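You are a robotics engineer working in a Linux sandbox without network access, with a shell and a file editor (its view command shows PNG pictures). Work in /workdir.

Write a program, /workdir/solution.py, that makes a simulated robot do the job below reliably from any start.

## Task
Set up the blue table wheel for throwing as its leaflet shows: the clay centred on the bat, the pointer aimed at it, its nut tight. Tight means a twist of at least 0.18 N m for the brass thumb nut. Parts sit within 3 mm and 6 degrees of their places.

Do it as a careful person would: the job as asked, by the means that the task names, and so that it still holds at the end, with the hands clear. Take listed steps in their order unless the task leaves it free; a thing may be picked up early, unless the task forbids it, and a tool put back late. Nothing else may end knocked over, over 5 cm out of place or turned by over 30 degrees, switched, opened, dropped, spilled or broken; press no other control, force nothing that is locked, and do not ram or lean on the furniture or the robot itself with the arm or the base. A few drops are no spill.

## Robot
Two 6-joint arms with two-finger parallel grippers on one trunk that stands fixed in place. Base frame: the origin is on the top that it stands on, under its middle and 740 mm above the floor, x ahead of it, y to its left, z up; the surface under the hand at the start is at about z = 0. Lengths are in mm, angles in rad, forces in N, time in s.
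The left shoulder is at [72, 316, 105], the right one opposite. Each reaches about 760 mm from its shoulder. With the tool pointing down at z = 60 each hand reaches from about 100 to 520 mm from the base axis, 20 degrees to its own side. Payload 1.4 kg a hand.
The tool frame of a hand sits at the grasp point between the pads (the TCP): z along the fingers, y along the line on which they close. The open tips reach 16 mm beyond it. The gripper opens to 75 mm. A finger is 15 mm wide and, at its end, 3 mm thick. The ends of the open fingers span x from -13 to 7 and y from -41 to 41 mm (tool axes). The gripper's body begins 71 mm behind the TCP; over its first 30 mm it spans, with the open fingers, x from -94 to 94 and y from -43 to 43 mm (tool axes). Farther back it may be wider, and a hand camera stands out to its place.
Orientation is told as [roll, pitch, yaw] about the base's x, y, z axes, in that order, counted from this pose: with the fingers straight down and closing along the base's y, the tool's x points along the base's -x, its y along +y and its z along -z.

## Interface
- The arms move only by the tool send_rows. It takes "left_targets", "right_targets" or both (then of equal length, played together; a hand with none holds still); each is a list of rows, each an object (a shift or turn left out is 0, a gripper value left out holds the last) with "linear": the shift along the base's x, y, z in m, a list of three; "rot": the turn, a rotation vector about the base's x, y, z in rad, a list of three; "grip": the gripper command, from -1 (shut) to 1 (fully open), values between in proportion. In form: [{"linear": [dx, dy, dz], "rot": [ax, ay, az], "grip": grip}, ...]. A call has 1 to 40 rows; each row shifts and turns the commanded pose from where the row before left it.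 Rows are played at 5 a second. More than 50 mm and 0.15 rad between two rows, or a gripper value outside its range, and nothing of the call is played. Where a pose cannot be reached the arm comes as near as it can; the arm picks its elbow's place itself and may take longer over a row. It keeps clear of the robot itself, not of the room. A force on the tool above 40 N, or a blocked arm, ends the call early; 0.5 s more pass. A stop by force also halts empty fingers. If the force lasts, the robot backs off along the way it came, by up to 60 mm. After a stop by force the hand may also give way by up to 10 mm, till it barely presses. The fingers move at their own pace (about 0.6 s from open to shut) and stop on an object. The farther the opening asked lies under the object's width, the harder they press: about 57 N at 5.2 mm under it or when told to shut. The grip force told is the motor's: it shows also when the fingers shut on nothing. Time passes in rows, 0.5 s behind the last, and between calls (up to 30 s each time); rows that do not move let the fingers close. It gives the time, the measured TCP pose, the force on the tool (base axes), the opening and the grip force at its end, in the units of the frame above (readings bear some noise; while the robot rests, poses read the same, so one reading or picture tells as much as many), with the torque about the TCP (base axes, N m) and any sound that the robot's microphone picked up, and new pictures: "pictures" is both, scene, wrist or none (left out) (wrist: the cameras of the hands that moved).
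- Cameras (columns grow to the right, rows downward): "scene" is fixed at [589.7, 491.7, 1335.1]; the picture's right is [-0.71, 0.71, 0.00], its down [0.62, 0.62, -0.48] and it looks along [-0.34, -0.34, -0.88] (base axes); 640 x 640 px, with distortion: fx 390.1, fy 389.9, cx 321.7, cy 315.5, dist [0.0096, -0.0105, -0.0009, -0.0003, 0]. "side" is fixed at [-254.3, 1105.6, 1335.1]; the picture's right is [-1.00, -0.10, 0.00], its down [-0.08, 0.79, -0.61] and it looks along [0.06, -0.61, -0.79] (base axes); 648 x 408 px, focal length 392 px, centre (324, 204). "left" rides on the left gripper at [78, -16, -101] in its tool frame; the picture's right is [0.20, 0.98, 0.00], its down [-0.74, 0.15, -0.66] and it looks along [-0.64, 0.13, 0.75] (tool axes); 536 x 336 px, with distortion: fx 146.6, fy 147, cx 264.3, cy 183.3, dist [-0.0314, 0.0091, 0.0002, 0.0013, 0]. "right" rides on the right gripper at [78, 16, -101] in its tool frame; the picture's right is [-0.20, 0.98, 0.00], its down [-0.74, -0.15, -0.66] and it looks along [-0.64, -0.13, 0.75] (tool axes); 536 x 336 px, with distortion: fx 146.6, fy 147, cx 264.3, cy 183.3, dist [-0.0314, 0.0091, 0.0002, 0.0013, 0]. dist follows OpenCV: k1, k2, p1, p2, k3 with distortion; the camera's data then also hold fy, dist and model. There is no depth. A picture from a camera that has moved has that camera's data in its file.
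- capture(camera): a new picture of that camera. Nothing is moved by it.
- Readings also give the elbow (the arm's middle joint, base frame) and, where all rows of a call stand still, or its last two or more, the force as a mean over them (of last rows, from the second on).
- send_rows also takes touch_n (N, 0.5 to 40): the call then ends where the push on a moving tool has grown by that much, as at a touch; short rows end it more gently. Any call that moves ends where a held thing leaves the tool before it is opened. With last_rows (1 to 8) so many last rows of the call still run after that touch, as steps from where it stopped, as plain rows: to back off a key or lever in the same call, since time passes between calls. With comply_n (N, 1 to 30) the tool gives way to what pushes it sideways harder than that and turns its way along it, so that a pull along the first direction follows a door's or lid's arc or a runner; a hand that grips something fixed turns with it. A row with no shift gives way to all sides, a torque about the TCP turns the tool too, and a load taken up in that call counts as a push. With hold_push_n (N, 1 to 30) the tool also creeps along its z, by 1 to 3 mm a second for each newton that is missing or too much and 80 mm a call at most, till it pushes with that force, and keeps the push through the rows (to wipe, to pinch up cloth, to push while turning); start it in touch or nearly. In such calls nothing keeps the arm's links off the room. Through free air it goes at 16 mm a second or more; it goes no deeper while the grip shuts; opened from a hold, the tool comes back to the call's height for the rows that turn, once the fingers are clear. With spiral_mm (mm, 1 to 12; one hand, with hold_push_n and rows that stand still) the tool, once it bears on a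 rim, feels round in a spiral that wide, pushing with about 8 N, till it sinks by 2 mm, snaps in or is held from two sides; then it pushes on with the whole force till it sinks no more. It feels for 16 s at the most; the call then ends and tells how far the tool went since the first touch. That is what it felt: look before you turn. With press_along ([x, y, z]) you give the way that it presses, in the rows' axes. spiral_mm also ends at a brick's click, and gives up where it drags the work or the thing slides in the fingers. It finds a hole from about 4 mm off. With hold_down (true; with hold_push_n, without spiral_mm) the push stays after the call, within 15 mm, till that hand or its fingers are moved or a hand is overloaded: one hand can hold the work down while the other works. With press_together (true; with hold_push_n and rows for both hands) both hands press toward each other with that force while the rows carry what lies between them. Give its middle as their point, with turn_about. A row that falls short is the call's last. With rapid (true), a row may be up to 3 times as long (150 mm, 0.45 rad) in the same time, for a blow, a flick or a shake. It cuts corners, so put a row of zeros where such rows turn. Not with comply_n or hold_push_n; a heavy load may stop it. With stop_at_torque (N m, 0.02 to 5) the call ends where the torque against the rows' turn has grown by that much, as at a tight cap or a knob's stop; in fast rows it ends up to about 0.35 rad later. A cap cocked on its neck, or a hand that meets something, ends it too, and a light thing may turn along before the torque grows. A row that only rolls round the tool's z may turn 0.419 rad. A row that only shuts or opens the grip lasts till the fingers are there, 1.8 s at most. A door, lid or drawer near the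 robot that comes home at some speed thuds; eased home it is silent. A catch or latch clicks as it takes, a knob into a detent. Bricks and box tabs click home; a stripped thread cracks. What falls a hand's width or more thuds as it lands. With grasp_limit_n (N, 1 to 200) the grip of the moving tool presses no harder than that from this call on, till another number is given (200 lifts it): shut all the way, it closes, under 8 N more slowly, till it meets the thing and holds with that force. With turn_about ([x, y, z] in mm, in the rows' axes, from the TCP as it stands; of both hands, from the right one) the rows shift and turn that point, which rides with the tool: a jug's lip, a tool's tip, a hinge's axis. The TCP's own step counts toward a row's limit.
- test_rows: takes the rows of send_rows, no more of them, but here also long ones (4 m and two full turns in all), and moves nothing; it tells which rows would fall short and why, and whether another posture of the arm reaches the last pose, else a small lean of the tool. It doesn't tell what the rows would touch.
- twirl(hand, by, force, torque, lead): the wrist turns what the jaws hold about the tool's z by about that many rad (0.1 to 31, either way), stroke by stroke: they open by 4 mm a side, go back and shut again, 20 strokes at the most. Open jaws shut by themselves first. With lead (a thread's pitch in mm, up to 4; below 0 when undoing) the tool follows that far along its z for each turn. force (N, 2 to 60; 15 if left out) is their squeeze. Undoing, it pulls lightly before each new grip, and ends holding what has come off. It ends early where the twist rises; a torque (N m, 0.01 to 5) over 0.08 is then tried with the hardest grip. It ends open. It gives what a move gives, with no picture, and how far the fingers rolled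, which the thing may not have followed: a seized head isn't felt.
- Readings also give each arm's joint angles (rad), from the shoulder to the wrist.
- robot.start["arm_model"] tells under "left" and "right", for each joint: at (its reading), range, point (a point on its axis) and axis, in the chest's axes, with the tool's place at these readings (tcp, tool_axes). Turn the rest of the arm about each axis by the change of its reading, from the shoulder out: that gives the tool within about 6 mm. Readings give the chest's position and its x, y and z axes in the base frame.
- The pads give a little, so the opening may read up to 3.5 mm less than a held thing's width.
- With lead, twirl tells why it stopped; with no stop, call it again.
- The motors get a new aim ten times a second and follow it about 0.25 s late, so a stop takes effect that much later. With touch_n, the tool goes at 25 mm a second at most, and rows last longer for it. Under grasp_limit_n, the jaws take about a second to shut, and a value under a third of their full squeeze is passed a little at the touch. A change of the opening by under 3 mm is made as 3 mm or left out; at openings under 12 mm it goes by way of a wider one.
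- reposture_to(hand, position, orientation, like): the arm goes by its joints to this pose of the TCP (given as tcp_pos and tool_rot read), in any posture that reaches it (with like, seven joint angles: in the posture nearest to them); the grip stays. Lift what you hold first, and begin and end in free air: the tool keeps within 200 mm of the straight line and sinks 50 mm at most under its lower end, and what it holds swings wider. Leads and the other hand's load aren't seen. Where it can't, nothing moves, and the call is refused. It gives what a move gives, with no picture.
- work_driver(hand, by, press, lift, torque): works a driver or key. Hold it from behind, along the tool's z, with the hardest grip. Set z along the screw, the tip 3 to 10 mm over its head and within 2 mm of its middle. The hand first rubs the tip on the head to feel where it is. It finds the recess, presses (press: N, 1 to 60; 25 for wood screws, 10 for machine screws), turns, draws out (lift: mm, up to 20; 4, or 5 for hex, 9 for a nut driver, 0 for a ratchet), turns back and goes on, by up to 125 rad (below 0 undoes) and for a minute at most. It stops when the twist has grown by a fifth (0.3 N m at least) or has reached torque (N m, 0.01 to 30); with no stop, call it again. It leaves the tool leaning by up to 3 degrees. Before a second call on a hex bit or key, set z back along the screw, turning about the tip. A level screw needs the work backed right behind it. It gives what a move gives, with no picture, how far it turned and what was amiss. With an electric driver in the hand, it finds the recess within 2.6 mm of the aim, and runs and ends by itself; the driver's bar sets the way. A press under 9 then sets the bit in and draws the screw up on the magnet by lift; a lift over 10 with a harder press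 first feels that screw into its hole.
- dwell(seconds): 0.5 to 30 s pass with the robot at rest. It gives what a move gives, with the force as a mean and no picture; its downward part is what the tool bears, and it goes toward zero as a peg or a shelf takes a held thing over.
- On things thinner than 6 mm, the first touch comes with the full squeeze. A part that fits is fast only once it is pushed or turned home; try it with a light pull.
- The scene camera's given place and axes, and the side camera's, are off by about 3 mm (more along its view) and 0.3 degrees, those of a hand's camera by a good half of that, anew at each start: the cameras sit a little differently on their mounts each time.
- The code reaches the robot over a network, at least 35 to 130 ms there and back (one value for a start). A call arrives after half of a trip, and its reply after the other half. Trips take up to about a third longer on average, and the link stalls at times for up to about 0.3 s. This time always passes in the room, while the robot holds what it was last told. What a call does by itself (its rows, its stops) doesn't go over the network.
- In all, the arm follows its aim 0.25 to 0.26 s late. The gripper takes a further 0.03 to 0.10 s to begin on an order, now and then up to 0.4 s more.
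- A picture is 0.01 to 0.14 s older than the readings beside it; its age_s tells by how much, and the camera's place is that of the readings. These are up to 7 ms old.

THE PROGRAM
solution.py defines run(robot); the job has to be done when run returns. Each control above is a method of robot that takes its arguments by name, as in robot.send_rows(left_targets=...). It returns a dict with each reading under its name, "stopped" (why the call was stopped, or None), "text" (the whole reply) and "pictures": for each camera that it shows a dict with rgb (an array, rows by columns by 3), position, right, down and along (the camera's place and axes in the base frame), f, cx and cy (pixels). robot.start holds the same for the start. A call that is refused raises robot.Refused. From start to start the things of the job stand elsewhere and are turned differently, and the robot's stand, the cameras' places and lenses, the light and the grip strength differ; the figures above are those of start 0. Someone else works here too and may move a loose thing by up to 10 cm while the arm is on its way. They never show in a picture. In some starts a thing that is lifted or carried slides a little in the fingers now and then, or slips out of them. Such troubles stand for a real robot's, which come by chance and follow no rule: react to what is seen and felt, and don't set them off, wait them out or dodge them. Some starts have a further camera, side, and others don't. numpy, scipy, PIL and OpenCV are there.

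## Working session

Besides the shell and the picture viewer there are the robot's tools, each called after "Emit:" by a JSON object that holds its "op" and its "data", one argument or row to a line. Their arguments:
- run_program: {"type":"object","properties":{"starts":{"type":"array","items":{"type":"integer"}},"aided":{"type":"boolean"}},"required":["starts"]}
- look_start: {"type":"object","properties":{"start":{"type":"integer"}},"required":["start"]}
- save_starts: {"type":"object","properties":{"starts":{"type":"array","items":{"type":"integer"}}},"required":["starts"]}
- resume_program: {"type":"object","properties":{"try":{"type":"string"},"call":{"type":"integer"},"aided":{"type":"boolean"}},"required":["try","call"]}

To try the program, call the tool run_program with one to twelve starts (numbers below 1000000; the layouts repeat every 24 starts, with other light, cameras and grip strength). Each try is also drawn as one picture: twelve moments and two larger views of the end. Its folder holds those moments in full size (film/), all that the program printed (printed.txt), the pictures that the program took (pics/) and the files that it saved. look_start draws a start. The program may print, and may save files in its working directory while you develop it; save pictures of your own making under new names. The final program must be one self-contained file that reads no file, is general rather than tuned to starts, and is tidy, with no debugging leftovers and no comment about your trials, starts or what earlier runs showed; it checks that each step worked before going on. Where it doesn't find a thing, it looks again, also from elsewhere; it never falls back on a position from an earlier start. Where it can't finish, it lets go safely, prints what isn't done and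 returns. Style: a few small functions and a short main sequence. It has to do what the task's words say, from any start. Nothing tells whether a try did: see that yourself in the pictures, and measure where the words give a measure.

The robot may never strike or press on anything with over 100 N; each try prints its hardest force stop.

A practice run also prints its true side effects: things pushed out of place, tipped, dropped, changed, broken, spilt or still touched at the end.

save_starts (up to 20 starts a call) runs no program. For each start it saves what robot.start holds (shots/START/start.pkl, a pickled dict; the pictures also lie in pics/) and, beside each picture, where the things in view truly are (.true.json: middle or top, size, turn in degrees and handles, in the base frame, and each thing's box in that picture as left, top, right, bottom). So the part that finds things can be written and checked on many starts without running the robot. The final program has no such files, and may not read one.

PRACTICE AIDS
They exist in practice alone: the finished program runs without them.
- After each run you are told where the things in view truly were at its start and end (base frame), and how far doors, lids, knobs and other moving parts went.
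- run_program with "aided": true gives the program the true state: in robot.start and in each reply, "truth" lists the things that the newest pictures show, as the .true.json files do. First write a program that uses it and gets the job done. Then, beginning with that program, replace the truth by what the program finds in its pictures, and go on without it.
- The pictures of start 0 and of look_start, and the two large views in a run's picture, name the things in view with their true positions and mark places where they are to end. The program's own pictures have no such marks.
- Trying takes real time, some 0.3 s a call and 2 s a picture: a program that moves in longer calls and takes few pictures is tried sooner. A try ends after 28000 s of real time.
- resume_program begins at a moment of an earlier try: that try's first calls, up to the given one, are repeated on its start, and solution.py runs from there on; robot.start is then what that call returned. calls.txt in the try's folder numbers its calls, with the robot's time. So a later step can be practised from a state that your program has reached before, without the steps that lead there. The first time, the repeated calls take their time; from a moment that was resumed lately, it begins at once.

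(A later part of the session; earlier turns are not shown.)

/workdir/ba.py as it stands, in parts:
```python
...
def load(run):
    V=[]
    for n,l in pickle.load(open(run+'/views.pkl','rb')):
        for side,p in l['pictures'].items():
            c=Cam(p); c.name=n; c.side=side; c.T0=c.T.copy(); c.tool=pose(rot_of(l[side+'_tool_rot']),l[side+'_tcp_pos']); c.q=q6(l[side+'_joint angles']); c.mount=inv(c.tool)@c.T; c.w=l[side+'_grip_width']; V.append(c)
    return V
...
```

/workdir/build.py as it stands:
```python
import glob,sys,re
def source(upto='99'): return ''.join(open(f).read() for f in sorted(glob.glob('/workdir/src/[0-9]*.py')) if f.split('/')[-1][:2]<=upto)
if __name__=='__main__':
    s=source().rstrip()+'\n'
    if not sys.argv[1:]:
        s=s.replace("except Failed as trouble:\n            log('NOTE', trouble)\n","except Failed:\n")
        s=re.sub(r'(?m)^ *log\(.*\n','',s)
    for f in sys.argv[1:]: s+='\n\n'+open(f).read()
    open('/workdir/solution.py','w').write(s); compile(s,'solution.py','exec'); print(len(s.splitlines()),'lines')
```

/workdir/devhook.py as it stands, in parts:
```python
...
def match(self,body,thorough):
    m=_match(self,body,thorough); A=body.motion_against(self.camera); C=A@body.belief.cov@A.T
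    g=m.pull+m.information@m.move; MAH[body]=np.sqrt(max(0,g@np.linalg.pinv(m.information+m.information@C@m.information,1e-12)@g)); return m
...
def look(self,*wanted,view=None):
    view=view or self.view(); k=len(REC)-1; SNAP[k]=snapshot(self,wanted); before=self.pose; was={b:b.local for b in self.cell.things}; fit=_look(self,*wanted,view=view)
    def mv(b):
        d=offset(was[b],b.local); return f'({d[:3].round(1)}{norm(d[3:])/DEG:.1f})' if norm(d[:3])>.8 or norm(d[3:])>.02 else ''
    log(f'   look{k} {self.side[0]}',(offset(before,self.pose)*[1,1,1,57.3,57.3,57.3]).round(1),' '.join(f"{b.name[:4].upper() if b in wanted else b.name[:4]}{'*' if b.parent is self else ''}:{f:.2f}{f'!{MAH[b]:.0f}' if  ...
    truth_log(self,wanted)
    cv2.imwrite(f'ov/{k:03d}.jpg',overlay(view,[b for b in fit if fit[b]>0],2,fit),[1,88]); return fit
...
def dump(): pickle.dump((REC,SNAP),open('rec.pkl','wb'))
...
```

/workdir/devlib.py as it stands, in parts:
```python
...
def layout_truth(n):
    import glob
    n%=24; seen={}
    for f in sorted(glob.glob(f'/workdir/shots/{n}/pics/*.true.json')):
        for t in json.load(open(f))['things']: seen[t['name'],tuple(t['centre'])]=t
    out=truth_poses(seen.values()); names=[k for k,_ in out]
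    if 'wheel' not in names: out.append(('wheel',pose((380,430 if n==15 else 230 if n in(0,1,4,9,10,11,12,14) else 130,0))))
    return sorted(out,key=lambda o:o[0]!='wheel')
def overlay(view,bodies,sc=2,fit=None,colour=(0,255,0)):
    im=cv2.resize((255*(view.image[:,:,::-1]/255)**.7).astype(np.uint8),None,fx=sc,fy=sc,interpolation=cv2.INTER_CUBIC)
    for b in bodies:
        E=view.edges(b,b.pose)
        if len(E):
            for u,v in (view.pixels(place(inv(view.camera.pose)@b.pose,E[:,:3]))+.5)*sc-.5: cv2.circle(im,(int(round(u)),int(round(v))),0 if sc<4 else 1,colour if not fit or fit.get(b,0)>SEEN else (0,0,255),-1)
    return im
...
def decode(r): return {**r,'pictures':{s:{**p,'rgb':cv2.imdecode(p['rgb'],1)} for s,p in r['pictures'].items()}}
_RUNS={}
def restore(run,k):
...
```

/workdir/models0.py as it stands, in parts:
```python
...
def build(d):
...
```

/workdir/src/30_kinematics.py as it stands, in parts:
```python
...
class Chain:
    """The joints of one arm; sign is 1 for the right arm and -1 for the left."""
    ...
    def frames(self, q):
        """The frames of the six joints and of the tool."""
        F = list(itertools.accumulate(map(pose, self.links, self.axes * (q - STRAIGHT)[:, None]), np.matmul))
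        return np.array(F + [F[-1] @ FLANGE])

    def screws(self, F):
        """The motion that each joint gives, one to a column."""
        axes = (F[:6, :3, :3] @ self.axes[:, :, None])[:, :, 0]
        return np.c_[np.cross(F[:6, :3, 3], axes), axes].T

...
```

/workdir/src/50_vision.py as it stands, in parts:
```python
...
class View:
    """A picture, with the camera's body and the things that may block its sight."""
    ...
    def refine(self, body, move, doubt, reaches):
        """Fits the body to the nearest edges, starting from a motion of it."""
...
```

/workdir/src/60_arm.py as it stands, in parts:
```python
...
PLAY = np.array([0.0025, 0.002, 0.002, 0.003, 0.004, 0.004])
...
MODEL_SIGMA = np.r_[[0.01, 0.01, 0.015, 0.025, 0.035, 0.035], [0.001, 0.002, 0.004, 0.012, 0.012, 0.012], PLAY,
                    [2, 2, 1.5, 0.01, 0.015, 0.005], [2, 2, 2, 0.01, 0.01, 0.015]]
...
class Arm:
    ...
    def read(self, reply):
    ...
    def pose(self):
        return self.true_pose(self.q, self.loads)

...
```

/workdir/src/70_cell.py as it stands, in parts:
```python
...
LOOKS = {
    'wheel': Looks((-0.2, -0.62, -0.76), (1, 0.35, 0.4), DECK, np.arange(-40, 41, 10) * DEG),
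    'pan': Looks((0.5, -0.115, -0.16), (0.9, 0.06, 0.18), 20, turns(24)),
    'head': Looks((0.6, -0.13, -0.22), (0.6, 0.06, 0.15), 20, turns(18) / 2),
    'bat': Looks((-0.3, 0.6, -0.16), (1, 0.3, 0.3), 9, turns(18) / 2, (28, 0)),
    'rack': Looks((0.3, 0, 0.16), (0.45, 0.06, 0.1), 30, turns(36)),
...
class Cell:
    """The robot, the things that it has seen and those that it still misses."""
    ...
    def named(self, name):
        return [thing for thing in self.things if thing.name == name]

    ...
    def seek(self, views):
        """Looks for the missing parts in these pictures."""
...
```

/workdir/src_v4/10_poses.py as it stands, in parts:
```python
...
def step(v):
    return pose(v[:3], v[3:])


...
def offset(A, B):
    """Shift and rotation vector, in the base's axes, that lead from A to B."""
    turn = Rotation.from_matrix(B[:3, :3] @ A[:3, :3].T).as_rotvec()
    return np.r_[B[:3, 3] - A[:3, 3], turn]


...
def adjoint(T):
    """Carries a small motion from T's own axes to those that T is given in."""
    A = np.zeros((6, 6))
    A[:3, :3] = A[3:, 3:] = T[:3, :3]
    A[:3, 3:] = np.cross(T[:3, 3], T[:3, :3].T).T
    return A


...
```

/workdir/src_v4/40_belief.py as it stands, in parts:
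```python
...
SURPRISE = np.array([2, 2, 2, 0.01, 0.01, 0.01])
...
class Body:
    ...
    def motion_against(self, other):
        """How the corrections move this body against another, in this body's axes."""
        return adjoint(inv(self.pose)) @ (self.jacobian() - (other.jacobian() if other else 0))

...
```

```bash
cd /workdir && cat devlib.py | head -80; cat > m1.py <<'E'
import build,sys; exec(build.source('90')); exec(open('devlib.py').read())
def log(*a): pass
for run in sys.argv[1:]:
    restore(run,4) if False else None
    import glob
    REC,SNAP=pickle.load(open(glob.glob(f'runs/{run}*')[0]+'/rec.pkl','rb')); out=[]; last={}
    for k in sorted(SNAP):
        c,arm,view,w=restore(run,k)
        if not c.named('wheel'): continue
        if arm.side in last and np.abs(last[arm.side]-arm.q).max()<0.06: continue
        last[arm.side]=arm.q
        fit=arm.look(*w,view=view)
        for b in c.things:
            if b.name in('wheel','rack','rest') or b.name in('head','pan','bat') and not b.held:
                m=view.refine(b,np.zeros(6),np.diag(SURPRISE**2),(3,2,2,1,1,.5,0))
                if m.fit>0.6 and m.support>40: out.append((k,arm.side,arm.q,arm.loads,(b.name,int(b.index[0]),b.parent is not None,tuple((b.pose[:2,3]/60).round())),b.pose,inv(view.camera.pose)@m.pose,m.information,m.pull,arm.camera.T))
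    pickle.dump(out,open(f'm_{run}.pkl','wb')); print(run,len(out),flush=True); _RUNS.clear()
E
(python m1.py 035_start90 035_start92 035_start77 > m1a.out 2>&1 &); time python m1.py 035_start96 035_start97 035_start111; cat m1a.out
```

```text
import pickle,json,time,os
np.set_printoptions(precision=2,suppress=True,linewidth=200)
def truth_poses(things):
    out=[]
    for t in things:
        c=np.array(t['centre'],float); y=np.radians(t['yaw']); n=t['name']; z0=t['foot_top_z'][0]
        k={'splash pan half':('pan',0,(0,-61.5),0),'aluminium head':('head',90,(0,0),0),'small red bat':('bat',90,(0,0),0),'stiff clay ball':('ball',0,(0,0),0),'bat pin':('pin',0,(0,0),12),
           'gauge post':('post',0,(0,0),0),'gauge pointer':('pointer',180,(-44.5,0),0),'brass thumb nut':('nut',0,(0,0),0),'table wheel':('wheel',90,(0,0),0),'pin rack':('rack',90,(0,0),0)}.get(n)
        if k: out.append((k[0],pose((c[0],c[1],z0+k[3]),(y+np.radians(k[1]))*Z)@pose((*k[2],0))))
    return out
def layout_truth(n):
    import glob
    n%=24; seen={}
    for f in sorted(glob.glob(f'/workdir/shots/{n}/pics/*.true.json')):
        for t in json.load(open(f))['things']: seen[t['name'],tuple(t['centre'])]=t
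    out=truth_poses(seen.values()); names=[k for k,_ in out]
    if 'wheel' not in names: out.append(('wheel',pose((380,430 if n==15 else 230 if n in(0,1,4,9,10,11,12,14) else 130,0))))
    return sorted(out,key=lambda o:o[0]!='wheel')
def overlay(view,bodies,sc=2,fit=None,colour=(0,255,0)):
    im=cv2.resize((255*(view.image[:,:,::-1]/255)**.7).astype(np.uint8),None,fx=sc,fy=sc,interpolation=cv2.INTER_CUBIC)
    for b in bodies:
        E=view.edges(b,b.pose)
        if len(E):
            for u,v in (view.pixels(place(inv(view.camera.pose)@b.pose,E[:,:3]))+.5)*sc-.5: cv2.circle(im,(int(round(u)),int(round(v))),0 if sc<4 else 1,colour if not fit or fit.get(b,0)>SEEN else (0,0,255),-1)
    return im
def sd(b,other=None):
    A=b.motion_against(other); C=A@b.belief.cov@A.T; return np.sqrt(np.diag(C))*[1,1,1,57.3,57.3,57.3]
def show(T): return np.r_[T[:3,3],np.degrees(Rotation.from_matrix(T[:3,:3]).as_rotvec())].round(1)
def snapshot(arm,wanted):
    c=arm.cell; nodes=c.arms+c.things
    return dict(mean=c.belief.mean.copy(),cov=c.belief.cov.astype(np.float64),side=arm.side,payload=[a.payload for a in c.arms],wanted=[c.things.index(w) for w in wanted],
        things=[(b.name,[k for k,v in ALLSH().items() if v is b.shape][0],b.T.copy(),b.index,nodes.index(b.parent) if b.parent else None) for b in c.things])
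def decode(r): return {**r,'pictures':{s:{**p,'rgb':cv2.imdecode(p['rgb'],1)} for s,p in r['pictures'].items()}}
_RUNS={}
def restore(run,k):
    import glob
    if run not in _RUNS: _RUNS[run]=pickle.load(open(glob.glob(f'/workdir/runs/{run}*')[0]+'/rec.pkl','rb'))
    REC,SNAP=_RUNS[run]; S=SNAP[k]
    class R: start=decode(REC[0][2])
    c=Cell(R); r=decode(REC[k][2])
    for a,p in zip(c.arms,S['payload']): a.payload=p; a.read(r)
    c.things.clear()
    for n,sh,T,i,p in S['things']: b=Body(c.belief,T,(),None,ALLSH()[sh],n); b.index=i; c.things.append(b)
    for b,(n,sh,T,i,p) in zip(c.things,S['things']): b.parent=None if p is None else (c.arms+c.things)[p]
    c.belief.mean,c.belief.cov=S['mean'].copy(),S['cov'].copy(); arm=[a for a in c.arms if a.side==S['side']][0]
    return c,arm,arm.view(r['pictures'][arm.side]),[c.things[i] for i in S['wanted']]
def ALLSH(): return {**SHAPES,'BENCH':BENCH,'TRUNK':TRUNK,'REST':REST}

CENTRE={'post':('gauge post',(0,0,68)),'pin':('bat pin',(0,0,-1)),'head':('aluminium head',(0,0,10)),'bat':('small red bat',(0,0,4.5)),'ball':('stiff clay ball',(0,0,22.1)),'nut':('brass thumb nut',(0,0,7.1)),'pointer':('gauge pointer',(44.5,0,7.4)),'pan':('splash pan half',(0,61.5,20)),'rack':('pin rack',(0,0,15))}
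def truth_error(b,wheel,tr,start):
    n=start%24; Wt=pose((380,430 if n==15 else 230 if n in(0,1,4,9,10,11,12,14) else 130,0)); name,c=CENTRE[b.name]; T=Wt@inv(wheel.pose)@b.pose; p=place(T,np.array(c,float))
    c=[t for t in tr if t['name']==name]
    if not c: return None
    t=min(c,key=lambda t:norm(p-t['centre'])); return np.r_[p-t['centre'],np.degrees(np.arccos(min(1,T[2,2]))),t['tilt']].round(1)
035_start96 270
035_start97 246
035_start111 350
035_start90 290
035_start92 287
real	3m33.907s
user	3m30.621s
sys	0m2.269s
```

```bash
cd /workdir && cat > m2.py <<'E'
import build,sys,glob; exec(build.source('60')); exec(open('devlib.py').read())
from scipy.optimize import minimize
def feats(q,l): return dict(off=np.ones(6),sag=l,lin=q-[0,.3,1.3,.9,1.57,0],sq=(q-[0,.3,1.3,.9,1.57,0])**2,sin=np.sin(q),cos=np.cos(q),sin2=np.sin(2*q),cos2=np.cos(2*q),sgn=np.tanh(l/0.1))
NAMES=list(feats(np.zeros(6),np.zeros(6)))
def linearise(f):
    D=pickle.load(open(f,'rb')); objs=list(dict.fromkeys(d[4] for d in D)); P0={o:[d[5] for d in D if d[4]==o][-1] for o in objs}
    nf=6*len(NAMES); na=nf+12; n=2*na+6*len(objs); x=np.zeros(n)
    so=np.concatenate([[20,20,3,.02,.02,.1] if o[2] or o[0] in('rest','bat') else [20,20,.2,.002,.002,.1] for o in objs])
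    for o in objs:
        if not o[2] and o[0] not in('rest','bat'): T=P0[o]; P0[o]=pose(T[:3,3]*[1,1,0],np.arctan2(T[1,0],T[0,0])*Z)
    sa=np.r_[MODEL_SIGMA[:12],np.full(nf-12,1e-6),MODEL_SIGMA[18:24],[2.6]*3,.01,.01,.015]; s=np.r_[sa,sa,so]
    looks=sorted({d[0] for d in D})
    for it in range(4):
        H,r,G=[],[],[]
        for k,side,q,l,o,_,seen,I,pull,camT in D:
            a=(side=='right')*na; ch=Chain(1 if side=='right' else -1); F=np.array(list(feats(q,l).values())); fr=ch.frames(q+(F*x[a:a+nf].reshape(-1,6)).sum(0))
            tip=step(x[a+nf:a+nf+6])@fr[6]@step(x[a+nf+6:a+na]); j=2*na+6*objs.index(o); P=P0[o]@step(x[j:j+6])
            A=adjoint(inv(P)); sc=A@ch.screws(fr); J=np.zeros((6,n)); J[:,j:j+6]=np.eye(6); J[:,a:a+na]=-np.hstack([sc*v for v in F]+[A,A@adjoint(tip)])
            w,V=np.linalg.eigh((I+I.T)/2); w=w.clip(1e-6); W=np.sqrt(w)[:,None]*V.T
            e=W@offset(np.eye(4),inv(P)@tip@camT@seen)+(V.T@pull)/np.sqrt(w)
            g=np.zeros((6,6*len(looks))); i=looks.index(k); g[:,6*i:6*i+6]=W@sc
            H.append(W@J); r.append(e); G.append(g)
        H,r,G=np.vstack(H),np.concatenate(r),np.vstack(G); y=r+H@x
        C=np.eye(len(y))*2+(G*np.tile(PLAY,len(looks))**2)@G.T; Ci=inv(C); x=np.linalg.solve(H.T@Ci@H+np.diag(1/s**2),H.T@Ci@y)
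    res=(2*Ci@(y-H@x)).reshape(-1,6); bad=np.repeat(norm(res,axis=1)>7,6); H,y,G=H[~bad],y[~bad],G[~bad]
    M=np.hstack([H,G]); print(f,len(looks),bad.mean().round(2),flush=True)
    return dict(MM=M.T@M,My=M.T@y,yy=y@y,N=len(y),so=so,nl=len(looks),q=np.array([[d[2] for d in D if d[0]==k][0] for k in looks]),side=[[d[1] for d in D if d[0]==k][0] for k in looks],looks=looks)
def nll(L,sig,play=PLAY,noise=1.4,post=False):
    sa=np.r_[np.concatenate([np.ones(6)*sig.get(k,1e-7) for k in NAMES]),MODEL_SIGMA[18:24],[2.6]*3,.01,.01,.015]; s=np.r_[sa,sa,L['so'],np.tile(play,L['nl'])]
    A=L['MM']*np.outer(s,s)/noise**2+np.eye(len(s)); b=L['My']*s/noise**2; c=np.linalg.cholesky(A); import scipy.linalg as sl; z=sl.solve_triangular(c,b,lower=True)
    if post: return sl.solve_triangular(c.T,z)*s
    return .5*(L['yy']/noise**2-z@z)+np.log(np.diag(c)).sum()+L['N']*np.log(noise)
if __name__=='__main__':
    Ls=[linearise(f) for f in sorted(glob.glob('m_0*.pkl'))]; pickle.dump(Ls,open('mL.pkl','wb'))
    base=dict(off=MODEL_SIGMA[:6],sag=MODEL_SIGMA[6:12]); b0=np.array([nll(L,base) for L in Ls])
    for name,sig,kw in [('play.5',base,dict(play=PLAY*.5)),('play1.5',base,dict(play=PLAY*1.5)),('noise1',base,dict(noise=1))]+[(str(e),{**base,**e},{}) for e in (dict(lin=.005),dict(lin=.015),dict(lin=.01,sq=.005),dict(sin=.01,cos=.01),dict(sin2=.004,cos2=.004),dict(sgn=.005),dict(off=2*base['off']),dict(sag=2*base['sag']))]:
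        print(name[:40].ljust(40),(np.array([nll(L,sig,**kw) for L in Ls])-b0).round())
E
time python m2.py
```

```text
m_035_start111.pkl 106 0.01
m_035_start77.pkl 97 0.01
m_035_start90.pkl 97 0.03
m_035_start92.pkl 96 0.01
m_035_start96.pkl 100 0.02
m_035_start97.pkl 84 0.01
play.5                                   [-86. -77. -33. -74. -94. -26.]
play1.5                                  [108.  98.  82.  99. 101.  69.]
noise1                                   [-15.  41. -88. -73.  40.  88.]
{'lin': 0.005}                           [-5. -6. -4. -4. -3. -7.]
{'lin': 0.015}                           [ 1.  2.  1.  4.  6. -0.]
{'lin': 0.01, 'sq': 0.005}               [  1.   3. -16.   3.   8.  -2.]
{'sin': 0.01, 'cos': 0.01}               [  0.   2. -16.   2.   7.  -3.]
{'sin2': 0.004, 'cos2': 0.004}           [ -6.   0. -12.   2.   4.  -3.]
{'sgn': 0.005}                           [-2.  0. -0.  0.  1. -0.]
{'off': array([0.02, 0.02, 0.03, 0.05, 0 [  4.   5. -20.   1.   4.   5.]
{'sag': array([0.  , 0.  , 0.01, 0.02, 0 [3. 4. 4. 4. 4. 4.]
real	0m7.640s
user	0m14.180s
sys	0m0.631s
```

```bash
cd /workdir && cat > m3.py <<'E'
from m2 import *
Ls=pickle.load(open('mL.pkl','rb')); base=dict(off=2*MODEL_SIGMA[:6],sag=2*MODEL_SIGMA[6:12]); na=6*len(NAMES)+12
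for L in Ls:
    x=nll(L,base,post=True)
    for a in (0,na): print((x[a:a+6]*1000).round(),(x[a+6:a+12]*1000).round(1),(x[a+na-12:a+na]*np.tile([1,1,1,1000,1000,1000],2)).round())
L=Ls[2]; x=nll(L,base,post=True); P=x[-6*L['nl']:].reshape(-1,6)
for k,s,q,p in zip(L['looks'],L['side'],L['q'],P):
    if s=='left': print(k,q,(p*1000).round())
E
python m3.py
```

```text
[  9.  -2.   1. -34.  -1. -72.] [ 0.   1.   0.9  2.8 12.2 11.9] [  0.  -0.   0.   1. -11.  -1.  -0.  -0.  -1.  -3.   4.  17.]
[-5.  1. -2. 11. 19. -1.] [ 0.   0.3 -1.2  0.2  0.5 -0. ] [ 0.  0.  0. -1. -3.  0. -0. -0.  0. -0. -0.  0.]
[  3.  17. -13.  -5.  34.  24.] [  0.    0.5   2.    3.6   8.6 -23. ] [ -0.  -1.   1.  -3. -20.   0.   2.   1.  -4.  -0.   1.  -1.]
[  2.   1.   7. -17.   3. -36.] [ 0.   0.9 -0.3  2.2 12.8  0.1] [  0.   2.  -2.   5. -17.   1.  -3.   0.  -1.  -1.  -3.  -5.]
[-48.  29. -12. 110.  37.  16.] [  0.    0.    0.6   9.5  14.8 -27.4] [  3.  -3.  -4.   7. -18.  -4.   5.   0.  -2.   1.   5.   1.]
[ 52.  -4.  -1. -57.  16. -24.] [ 0.   1.   1.5  1.   9.9 -4.2] [ -2.   2.   2.   2. -12.   0.  -4.  -2.   2.   3.  -1.  -6.]
[-25.  -3.  -9.  43. -24. -62.] [ 0.   1.   2.   5.5 19.6 -5.4] [  2.   0.  -1.   2. -10.  -2.   3.   1.  -1.  -0.   0.   4.]
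[ 21.  -5.  13. -35.   1.  25.] [ 0.   0.9 -0.2  3.8 15.4 -5. ] [ -1.  -1.   0.  -0. -10.  -2.  -3.  -0.  -0.  -0.  -2.  -4.]
[  7.   5.   0. -27.  -7. -21.] [ 0.   1.   2.   1.   9.1 -8.5] [ -1.   2.  -1.   0. -24.   1.   1.  -1.  -1.  -1.   4.  -6.]
[-23.   0.   9.   8. -40.  27.] [ 0.   0.7  0.3  5.7 11.5 -0.1] [  0.  -2.  -2.  -1. -16.  -1.  -2.   0.   1.  -4.  -2.   0.]
[ 4.  7. -5. -6.  2. 63.] [  0.    0.8   2.2   8.5  15.6 -20.5] [  0.  -0.  -1.   0. -22.  -1.  -0.  -0.  -2.  -4.   1.   6.]
[ 6. -6. 10. 17. 43.  9.] [ 0.   0.7 -1.9  7.2  6.5  0.3] [-0.  0. -0.  1. -9.  0.  3.  2. -1. -7. -1. -4.]
18 [-0.36  0.21  1.81  1.05  1.24 -0.72] [ 4.  2. -0. -1. -1.  0.]
20 [-0.38  0.21  1.82  0.98  1.26 -0.76] [ 1.  0. -1. -2.  1. -2.]
28 [-0.38  0.25  1.9   0.88  1.28 -0.77] [ 3. -1.  0.  1. -1. -1.]
32 [-0.39  0.21  1.8   1.02  1.28 -0.77] [ 1.  0.  0. -1.  0. -2.]
34 [ 0.48 -0.31  2.05  1.16  1.68  1.62] [ 2.  1. -0. -3.  2. -4.]
41 [ 0.52 -0.34  2.13  1.08  1.7   1.65] [ 1.  1. -1. -4.  3. -7.]
62 [ 0.54 -0.35  2.21  1.02  1.71  1.69] [ 3. -0. -1.  3. -1. -1.]
66 [ 0.53 -0.35  2.08  1.14  1.71  1.68] [ 1. -0. -1.  2. -3. -1.]
71 [-0.98  0.01  2.05  0.5   1.16 -0.38] [-3.  1.  0. -1. -0.  5.]
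82 [-1.01  0.06  2.17  0.39  1.14 -0.42] [ 1. -2. -1.  1. -4.  1.]
88 [ 0.1   0.45  1.22  1.14  0.96 -0.87] [-0. -1. -1. -2. -1. -1.]
96 [ 0.11  0.46  1.29  1.08  0.96 -0.88] [ 1. -1. -1. -2.  1. -1.]
101 [ 0.11  0.45  1.38  1.    0.96 -0.88] [-1.  0.  0. -0. -1. -2.]
104 [ 0.1   0.46  1.24  1.13  0.96 -0.89] [-1.  0. -1. -2.  1. -1.]
242 [ 1.18 -0.42  2.75 -0.58  1.15 -0.11] [-0. -0. -0. -1.  1. -1.]
260 [1.46 0.03 1.69 0.52 1.59 0.09] [ 2. -1. -1.  1. -1. -1.]
290 [ 0.71 -0.04  1.75  0.9   2.09  0.83] [-4. -1. -0.  3.  1.  0.]
293 [ 0.71 -0.08  1.82  0.83  2.1   0.83] [-4. -1. -1.  4. -1. -0.]
307 [ 0.7  -0.06  1.62  1.    2.11  0.81] [ 1.  0.  0.  1. -1.  0.]
312 [0.49 0.18 1.29 1.24 1.68 0.45] [-3.  1.  2.  2.  0.  1.]
317 [0.49 0.15 1.42 1.15 1.65 0.42] [-1. -1.  1.  1. -1. -0.]
323 [0.48 0.12 1.56 1.02 1.64 0.41] [-3. -0.  2.  3. -2. -0.]
327 [0.48 0.14 1.46 1.11 1.64 0.41] [-3. -0.  2.  2. -1.  0.]
335 [0.52 0.11 1.53 1.07 1.7  0.47] [ 2. -1.  0.  3.  0.  1.]
348 [0.53 0.15 1.32 1.23 1.72 0.48] [-1.  1.  2.  0.  0.  0.]
369 [ 0.18 -0.14  1.71  0.68  0.84 -0.62] [ 2.  0. -1.  1.  1.  1.]
442 [-0.55  0.1   2.05  0.89  0.86 -1.64] [ 2. -0.  1.  2.  1. -4.]
446 [-0.53  0.1   2.1   0.82  0.83 -1.62] [ 2. -1.  1.  2. -5. -5.]
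448 [-0.54  0.15  2.13  0.76  0.82 -1.62] [-1. -0.  0.  0. -0.  0.]
452 [-0.54  0.09  2.    0.94  0.82 -1.61] [ 1. -1. -0. -0.  0. -3.]
456 [ 0.56  0.39  0.95  0.95  1.38 -0.18] [ 2.  1.  0. -1.  1.  3.]
460 [ 0.55  0.38  1.02  0.9   1.39 -0.18] [-1.  0.  0. -1.  2.  2.]
468 [ 0.54  0.32  1.26  0.72  1.37 -0.19] [-2. -0.  0.  1.  1.  1.]
472 [ 0.54  0.37  1.06  0.88  1.37 -0.19] [-1.  0.  0. -0.  0.  2.]
512 [ 0.53  0.35  0.98  0.92  1.32 -0.21] [ 2.  1.  0. -1.  1.  0.]
518 [ 0.53  0.32  1.1   0.86  1.36 -0.19] [ 0.  1.  0. -1.  1.  2.]
521 [ 0.53  0.29  1.22  0.77  1.36 -0.18] [-0. -0. -0. -0.  1.  2.]
525 [ 0.53  0.32  1.08  0.87  1.36 -0.18] [0. 1. 0. 0. 2. 2.]
535 [ 0.53  0.3   1.14  0.82  1.34 -0.2 ] [-1.  0. -0. -1.  2.  3.]
545 [ 0.53  0.3   1.23  0.75  1.34 -0.21] [-1.  1.  0. -0.  1.  1.]
549 [ 0.52  0.35  1.01  0.87  1.33 -0.21] [-1.  0.  0.  0. -0.  0.]
553 [0.78 0.62 0.62 1.32 2.25 0.92] [ -2.  -0.  -4. -14.   4.  -1.]
559 [0.78 0.57 0.74 1.23 2.27 0.92] [-1. -0. -1. -3.  1.  1.]
567 [0.78 0.47 0.95 1.09 2.26 0.91] [ 2. -0.  1.  3. -1.  4.]
587 [0.79 0.52 0.89 1.13 2.27 0.92] [ 2.  1.  1.  2. -2.  3.]
651 [0.78 0.49 0.96 1.08 2.28 0.91] [ 2.  0.  1.  3. -2.  2.]
727 [ 0.52  0.32  1.08  1.11  1.41 -0.24] [-2.  0. -1. -0.  1.  1.]
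```

```bash
cd /workdir && cat > m4.py <<'E'
import build,sys,glob; exec(build.source('90')); exec(open('devlib.py').read())
REC,SNAP=pickle.load(open(glob.glob(f'runs/{sys.argv[1]}*')[0]+'/rec.pkl','rb')); a=36*int(sys.argv[2]); last=np.zeros(36)
sc=np.r_[np.full(18,1000),np.tile([1,1,1,1000,1000,1000],3)]; pk=0
for k in sorted(SNAP):
    x=SNAP[k]['mean'][a:a+36]*sc; x[12:18]=0
    if np.abs(x-last).max()>9: print(pk,*[str(v.round().astype(int)) for v in x.reshape(6,6)[[0,1,3,4,5]]]); last=x
    pk=k
E
python m4.py 035_start90 0; sed -n 1,200p runs/035_start90/log.txt | grep -A1 "look" | cut -c1-220 | head -50
```

```text
15 [-41  33 -15 -50  75 117] [  0   2   3 136   0   0] [ 10   0  -3  27 -21  -8] [ 15   8  -6  45  47 106] [ 1 -1 -6  3 -5  0]
18 [-37  31 -17   7  71 136] [  0   2   5 104 -19  -1] [ 10  -1  -1  25 -23 -10] [  7   6  -4  51  20 115] [ 1 -1 -6  1 -6  0]
20 [-34  19 -24   0  62 140] [  0   3   9 105 -14  -1] [ 10  -1  -1  23 -24 -11] [  5   8  -5  39  19 114] [ 1 -1 -6  1 -6  0]
34 [-38  31 -30  30  45 131] [  0   3   6  96 -12   3] [ 11   0  -1  18 -24 -12] [  5   6  -1  20  18 111] [ 1 -1 -6  0 -5  0]
45 [-41  34 -43  39  44 128] [  0   3   6  94 -11   5] [ 12   0   0  17 -24 -12] [  6   5   2  19  22 114] [ 1 -1 -6  0 -5  0]
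63 [-43  33 -54  44  45 129] [  0   3   7  94 -13   5] [ 12   0   0  16 -24 -12] [  6   4   3  20  24 117] [ 1 -1 -6  1 -5  0]
71 [-43  29 -46  74  41 133] [ 0  3  3 63 -4  1] [ 12   0   0  18 -24 -12] [  5   6   7  11  21 121] [ 1 -2 -5  0 -5  0]
77 [-42  33 -53  82  42 144] [ 0  3  4 55 -4  0] [ 12   0   0  16 -27 -12] [  4   7   9  10  19 131] [ 1 -2 -5  0 -5  1]
96 [-40  33 -60  88  43 153] [ 0  3  4 53 -6  0] [ 13   0   0  15 -29 -14] [  4   7  11   8  18 139] [ 1 -2 -5  0 -5  0]
104 [-40  33 -61  89  41 153] [ 0  3  4 53  6 -1] [ 13   0   0  14 -30 -14] [  3   7  11   8  17 139] [ 1 -2 -5  0 -5 -1]
242 [-42  30 -44  94  45 148] [ 0  3  1 53 -3  8] [ 13  -1   0  15 -26 -15] [  1   6  11  12   7 134] [ 0 -2 -6 -1 -5 -1]
249 [-41  31 -34  91  46 148] [ 0  3 -1 57 -3  9] [ 14   0   0  14 -26 -15] [  1   6  10  13   6 134] [ 0 -2 -6 -1 -5 -1]
260 [-40  32 -46  93  48 149] [ 0  3  1 54 -6  9] [ 13  -1  -1  14 -25 -15] [  1   6  10  15   4 134] [ 0 -2 -6 -1 -5 -1]
332 [-40  31 -53  94  45 140] [ 0  2  3 52 -1  7] [ 14   0  -1  14 -23 -16] [  0   5   9  16   3 124] [ 0 -1 -6 -1 -5  0]
415 [-39  31 -55 102  42 135] [ 0  2  4 43  2  6] [ 14   0  -2  15 -24 -17] [ -1   5   8  13   1 122] [ 0 -1 -6 -2 -4  0]
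525 [-39  36 -64 109  41 140] [ 0  2  5 34  4  6] [ 14   1  -3  14 -24 -16] [ -1   6   7  11  -1 127] [ 0 -1 -6 -2 -4  0]
   look4 l [0. 0. 0. 0. 0. 0.] 
   route 1.0 242.0
--
   look6 l [0. 0. 0. 0. 0. 0.] 
   route 1.0 242.0
--
   look8 l [0. 0. 0. 0. 0. 0.] 
   route 1.0 242.0
--
   look10 l [0. 0. 0. 0. 0. 0.] 
   route 1.0 242.0
--
   look13 r [0. 0. 0. 0. 0. 0.] 
   route 1.0 241.0
--
   look15 r [0. 0. 0. 0. 0. 0.] 
      cand wheel [389.  95.   0.   0.   0.   0.] 0.77 0.88 5
--
   look18 l [ -6.2 -16.9   1.   -3.6   2.1   1. ] PAN:0.61!12([ 1.2 -1.  -0.2]0.5) whee:0.55([ 0.5 -2.3  0.1]0.2) pan:0.64!6([ 1.8 -1.   0.1]0.3) poin:0.81([ 1. -2. -0.]0.1)
      ERR pan [-4.2  5.2 -1.7  0.3  0. ]
--
   look20 l [ 1.  -3.9 -1.  -0.  -0.4  0.4] PAN:0.92!12([-0.5 -0.7  0.1]0.1) whee:0.64!6 pan:0.52([ 0.1 -1.1 -0. ]0.0) poin:0.82([-0.7 -0.9  0. ]0.0)
      ERR pan [-4.4  5.2 -1.4  0.2  0. ]
--
   look23 l [ 0.3 -2.  -1.  -0.1 -0.   0. ] PAN:0.90!8 whee:0.62 pan:0.51([ 0.5 -0.6 -0. ]0.0) poin:0.80
      ERR pan [-4.4  5.1 -1.1  0.2  0. ]
--
   look28 l [-0.3 -0.2 -2.3 -0.1  0.2  0.1] PAN:0.90!6 whee:0.68 pan:0.50 poin:0.60
      ERR pan [-4.2  5.  -0.9  0.2  0. ]
--
   look32 l [-1.2 -0.9  1.3 -0.1  0.3 -0.1] PAN*:0.89!5([-7.1  0.1 -2.5]3.6) whee:0.63 pan:0.56
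      ERR pan [-5.   7.1  1.2  0.5  1. ]
--
   look34 l [ 3.9 -0.   0.3 -0.4  2.   0.3] PAN*:0.89 WHEE:0.79!13([ 0.2 -1.6  0. ]0.3) poin:0.78([ 0.7 -2.1 -0.1]0.3)
      ERR pan [-5.6 -1.   2.7  2.2  3. ]
--
   look36 l [ 1.3 -0.2  0.4 -0.2 -0.   0. ] PAN*:0.90 WHEE:0.75 poin:0.75
      ERR pan [-5.4 -1.4  3.4  0.2  0. ]
--
   look41 l [ 0.7 -0.8 -0.1 -0.1  0.2  0. ] PAN*:0.92 WHEE:0.80!5 poin:0.81
      ERR pan [-4.7 -1.1  2.6  0.3  0. ]
--
   look43 l [ 2.3 -0.5 -0.3 -0.1 -0.2 -0.4] PAN*:0.91 WHEE:0.84!12 poin:0.80
      ERR pan [-2.6 -1.2  2.3  0.3  0. ]
--
   look45 l [ 0.8  0.3 -0.9  0.   0.  -0.2] PAN*:0.91 WHEE:0.86!8 poin:0.91
      ERR pan [-2.1 -0.2  1.1  0.3  0. ]
--
   look48 r [ 1.5  4.1 -0.6 -0.9 -0.8  0.1] WHEE:0.78 pan:0.91!6 pan:0.94
      ERR
```

```bash
cd /workdir && cat > s1.py <<'E'
# replay of the survey: python s1.py RUN...
import build,sys,glob; exec(build.source('90')); exec(open('devlib.py').read())
V='-v' in sys.argv
def log(*a): pass
sc=np.r_[np.full(18,1000),np.tile([1,1,1,1000,1000,1000],3)]
_obs=View.observe
def observe(self,body,thorough=False,match=None):
    m=match or self.match(body,thorough); A=body.motion_against(self.camera); C=A@body.belief.cov@A.T; g=m.pull+m.information@m.move
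    mah=np.sqrt(max(0,g@np.linalg.pinv(m.information+m.information@C@m.information,1e-12)@g)); f=_obs(self,body,thorough,m)
    if V and f>0: print(body.name,views.index(self),round(f,2),round(m.support),'mah',round(mah,1),(m.move*[1,1,1,57,57,57]).round(1),'arms',[round(norm(body.belief.mean[a.index]/MODEL_SIGMA),1) for a in cell.arms])
    return f
View.observe=observe
for run in [a for a in sys.argv[1:] if a[0]!='-']:
    REC,SNAP=pickle.load(open(glob.glob(f'runs/{run}*')[0]+'/rec.pkl','rb'))
    class R: start=decode(REC[0][2])
    cell=Cell(R); views=[]
    for k in sorted(SNAP)[:6]:
        r=decode(REC[k][2])
        for a in cell.arms: a.read(r)
        a=cell.arms[SNAP[k]['side']=='right']; views.append(a.view(r['pictures'][a.side])); a.look(view=views[-1])
    cell.seek(views); n=int(run.split('start')[1]); tr=layout_truth(n)
    print(run,[b.name for b in cell.missing],[round(norm(cell.belief.mean[a.index]/MODEL_SIGMA),1) for a in cell.arms],*[f"{b.name[:4]}{min([(b.pose-T)[:2,3] for k,T in tr if k==b.name] or [np.zeros(2)],key=norm).round().astype(int)}" for b in cell.things if b.name in LOOKS],flush=True)
    if V: cv2.imwrite('v/l.png',np.vstack([np.hstack([overlay(v,cell.things,2)[::,::] for v in views[i:i+2]]) for i in (0,2,4)]))
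E
python s1.py 035_start90 -v | sed 's/np.float64//g'
```

```text
finger 0 0.96 44 mah 1.3 [-1.9 -0.6 -0.9 -0.  -0.   0. ] arms [(0.0), (0.0)]
finger 0 0.98 46 mah 3.2 [-2.8  1.9  3.9 -0.   0.  -0. ] arms [(0.0), (0.0)]
finger 1 0.97 44 mah 0.8 [0.  0.  0.5 0.  0.  0. ] arms [(0.0), (0.0)]
finger 1 0.98 45 mah 0.6 [-0.   0.1  0.4 -0.   0.   0. ] arms [(0.0), (0.0)]
finger 2 0.97 43 mah 0.6 [0.1 0.  0.3 0.  0.  0. ] arms [(0.0), (0.0)]
finger 2 0.9 40 mah 1.6 [-0.   0.   0.2 -0.   0.  -0. ] arms [(0.0), (0.0)]
finger 3 0.98 43 mah 0.8 [ 0.   0.   0.1 -0.   0.   0. ] arms [(0.0), (0.0)]
finger 3 0.81 36 mah 0.5 [-0.   0.1  0.1 -0.  -0.   0. ] arms [(0.0), (0.0)]
finger 4 0.95 44 mah 1.9 [ 2.3  2.1  0.7 -0.1  0.1  0. ] arms [(0.0), (0.0)]
finger 4 0.98 44 mah 1.7 [ 1.5 -0.5 -2.1  0.  -0.  -0. ] arms [(0.0), (0.0)]
finger 5 0.99 45 mah 0.7 [ 0.   0.1 -0.3 -0.1  0.   0. ] arms [(0.0), (0.0)]
finger 5 0.84 39 mah 1.1 [ 0.1 -0.  -0.2  0.   0.  -0. ] arms [(0.0), (0.0)]
wheel 3 0.88 298 mah 3.8 [ -5.7 -15.2  14.7  -7.4  -2.9  -1.3] arms [(3.5), (0.0)]
wheel 2 0.87 315 mah 2.0 [-6.  11.8 -2.7  0.6  0.1 -0. ] arms [(4.1), (0.0)]
wheel 4 0.8 183 mah 3.3 [ 23.4 -19.  -17.7  -0.7   1.8  -2.9] arms [(4.3), (3.0)]
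wheel 1 0.89 179 mah 11.4 [ 8.2 -3.4  1.4  0.6 -1.   0. ] arms [(7.9), (2.4)]
wheel 5 0.78 201 mah 7.0 [-4.9  6.7 16.8  1.   1.3  1. ] arms [(8.2), (3.8)]
head 4 0.92 228 mah 1.6 [ 2.5  1.  -1.2  0.1  0.2 -5.1] arms [(8.2), (3.8)]
head 3 0.9 126 mah 3.2 [-2.7 -2.1  2.4 -0.3 -0.1 -0.2] arms [(8.7), (4.5)]
head 5 0.99 90 mah 2.0 [ 1.1  0.5  0.  -0.  -0.2  0.1] arms [(8.9), (4.3)]
pan 2 0.86 321 mah 3.2 [-6.4 -1.9  2.7  0.5  0.   0. ] arms [(9.1), (4.3)]
pan 0 0.87 268 mah 5.5 [-1.9 -0.3  3.4 -0.  -0.5 -0.1] arms [(8.6), (4.5)]
pan 1 0.9 205 mah 15.0 [ 2.  -5.1 -2.6 -0.1 -0.1 -0.2] arms [(10.8), (4.7)]
pan 3 0.82 234 mah 4.7 [ 0.2 -0.9 -0.5 -0.1 -0.  -0.1] arms [(11.3), (4.8)]
pan 0 0.85 323 mah 4.1 [-14.3 -12.1   5.8  -0.2  -0.7 -15.9] arms [(11.4), (4.9)]
pan 2 0.82 370 mah 2.9 [-1.6 -1.5  2.   0.2  0.  -0.4] arms [(11.7), (4.8)]
pan 1 0.78 283 mah 12.3 [ 3.4  0.1  1.4 -0.2  0.  -0.2] arms [(18.8), (3.1)]
bat 5 0.72 137 mah 1.0 [ 3.1  0.7 -0.7  0.1  0.1  1.2] arms [(18.8), (3.1)]
bat 4 0.79 122 mah 4.4 [ 0.3  0.7 -3.   0.3  0.5 -0. ] arms [(18.7), (3.6)]
bat 3 0.76 76 mah 12.4 [ 5.7  2.3  3.4  0.2 -0.5  0.2] arms [(19.4), (5.0)]
bat 2 0.82 158 mah 8.5 [-0.1  4.7 -0.2  0.6 -0.8  0.5] arms [(19.3), (5.4)]
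rack 5 0.92 139 mah 1.5 [ 1.9  0.8  1.1 -0.1 -0.   5.6] arms [(19.3), (5.5)]
rack 4 0.85 171 mah 1.9 [-0.3  0.6  0.5 -0.1 -0.   0.3] arms [(19.3), (5.8)]
pointer 1 0.86 74 mah 0.4 [ 1.3  2.8  0.  -0.  -0.  -1.6] arms [(19.3), (5.8)]
pointer 2 0.81 40 mah 12.2 [ 1.6 -3.   3.4  0.  -0.2  0.1] arms [(19.2), (5.7)]
pointer 0 0.82 80 mah 5.4 [ 1.7 -0.3  1.3 -0.1  0.   0.1] arms [(19.7), (5.7)]
ball 3 0.83 30 mah 0.9 [ 3.8  3.9 -0.1  0.  -0.  -1. ] arms [(19.7), (5.7)]
nut 5 0.79 13 mah 0.6 [-1.7  0.2 -0.   0.   0.   0.1] arms [(19.7), (5.7)]
nut 4 0.74 16 mah 1.5 [-0.   0.7 -0.1  0.   0.   2. ] arms [(19.7), (5.6)]
nut 3 0.73 9 mah 1.5 [-0.2  0.2 -0.2  0.   0.   0.3] arms [(19.7), (5.7)]
nut 2 0.69 16 mah 3.4 [ 1.4  1.7 -1.4 -0.   0.   1.1] arms [(19.7), (5.7)]
035_start90 [] [(19.7), (5.7)] whee[-2 13] head[4 9] pan[-10  15] pan[-14  25] bat[ 9 16] rack[13 11] poin[-1 25] ball[10  5] nut[15 19]
```

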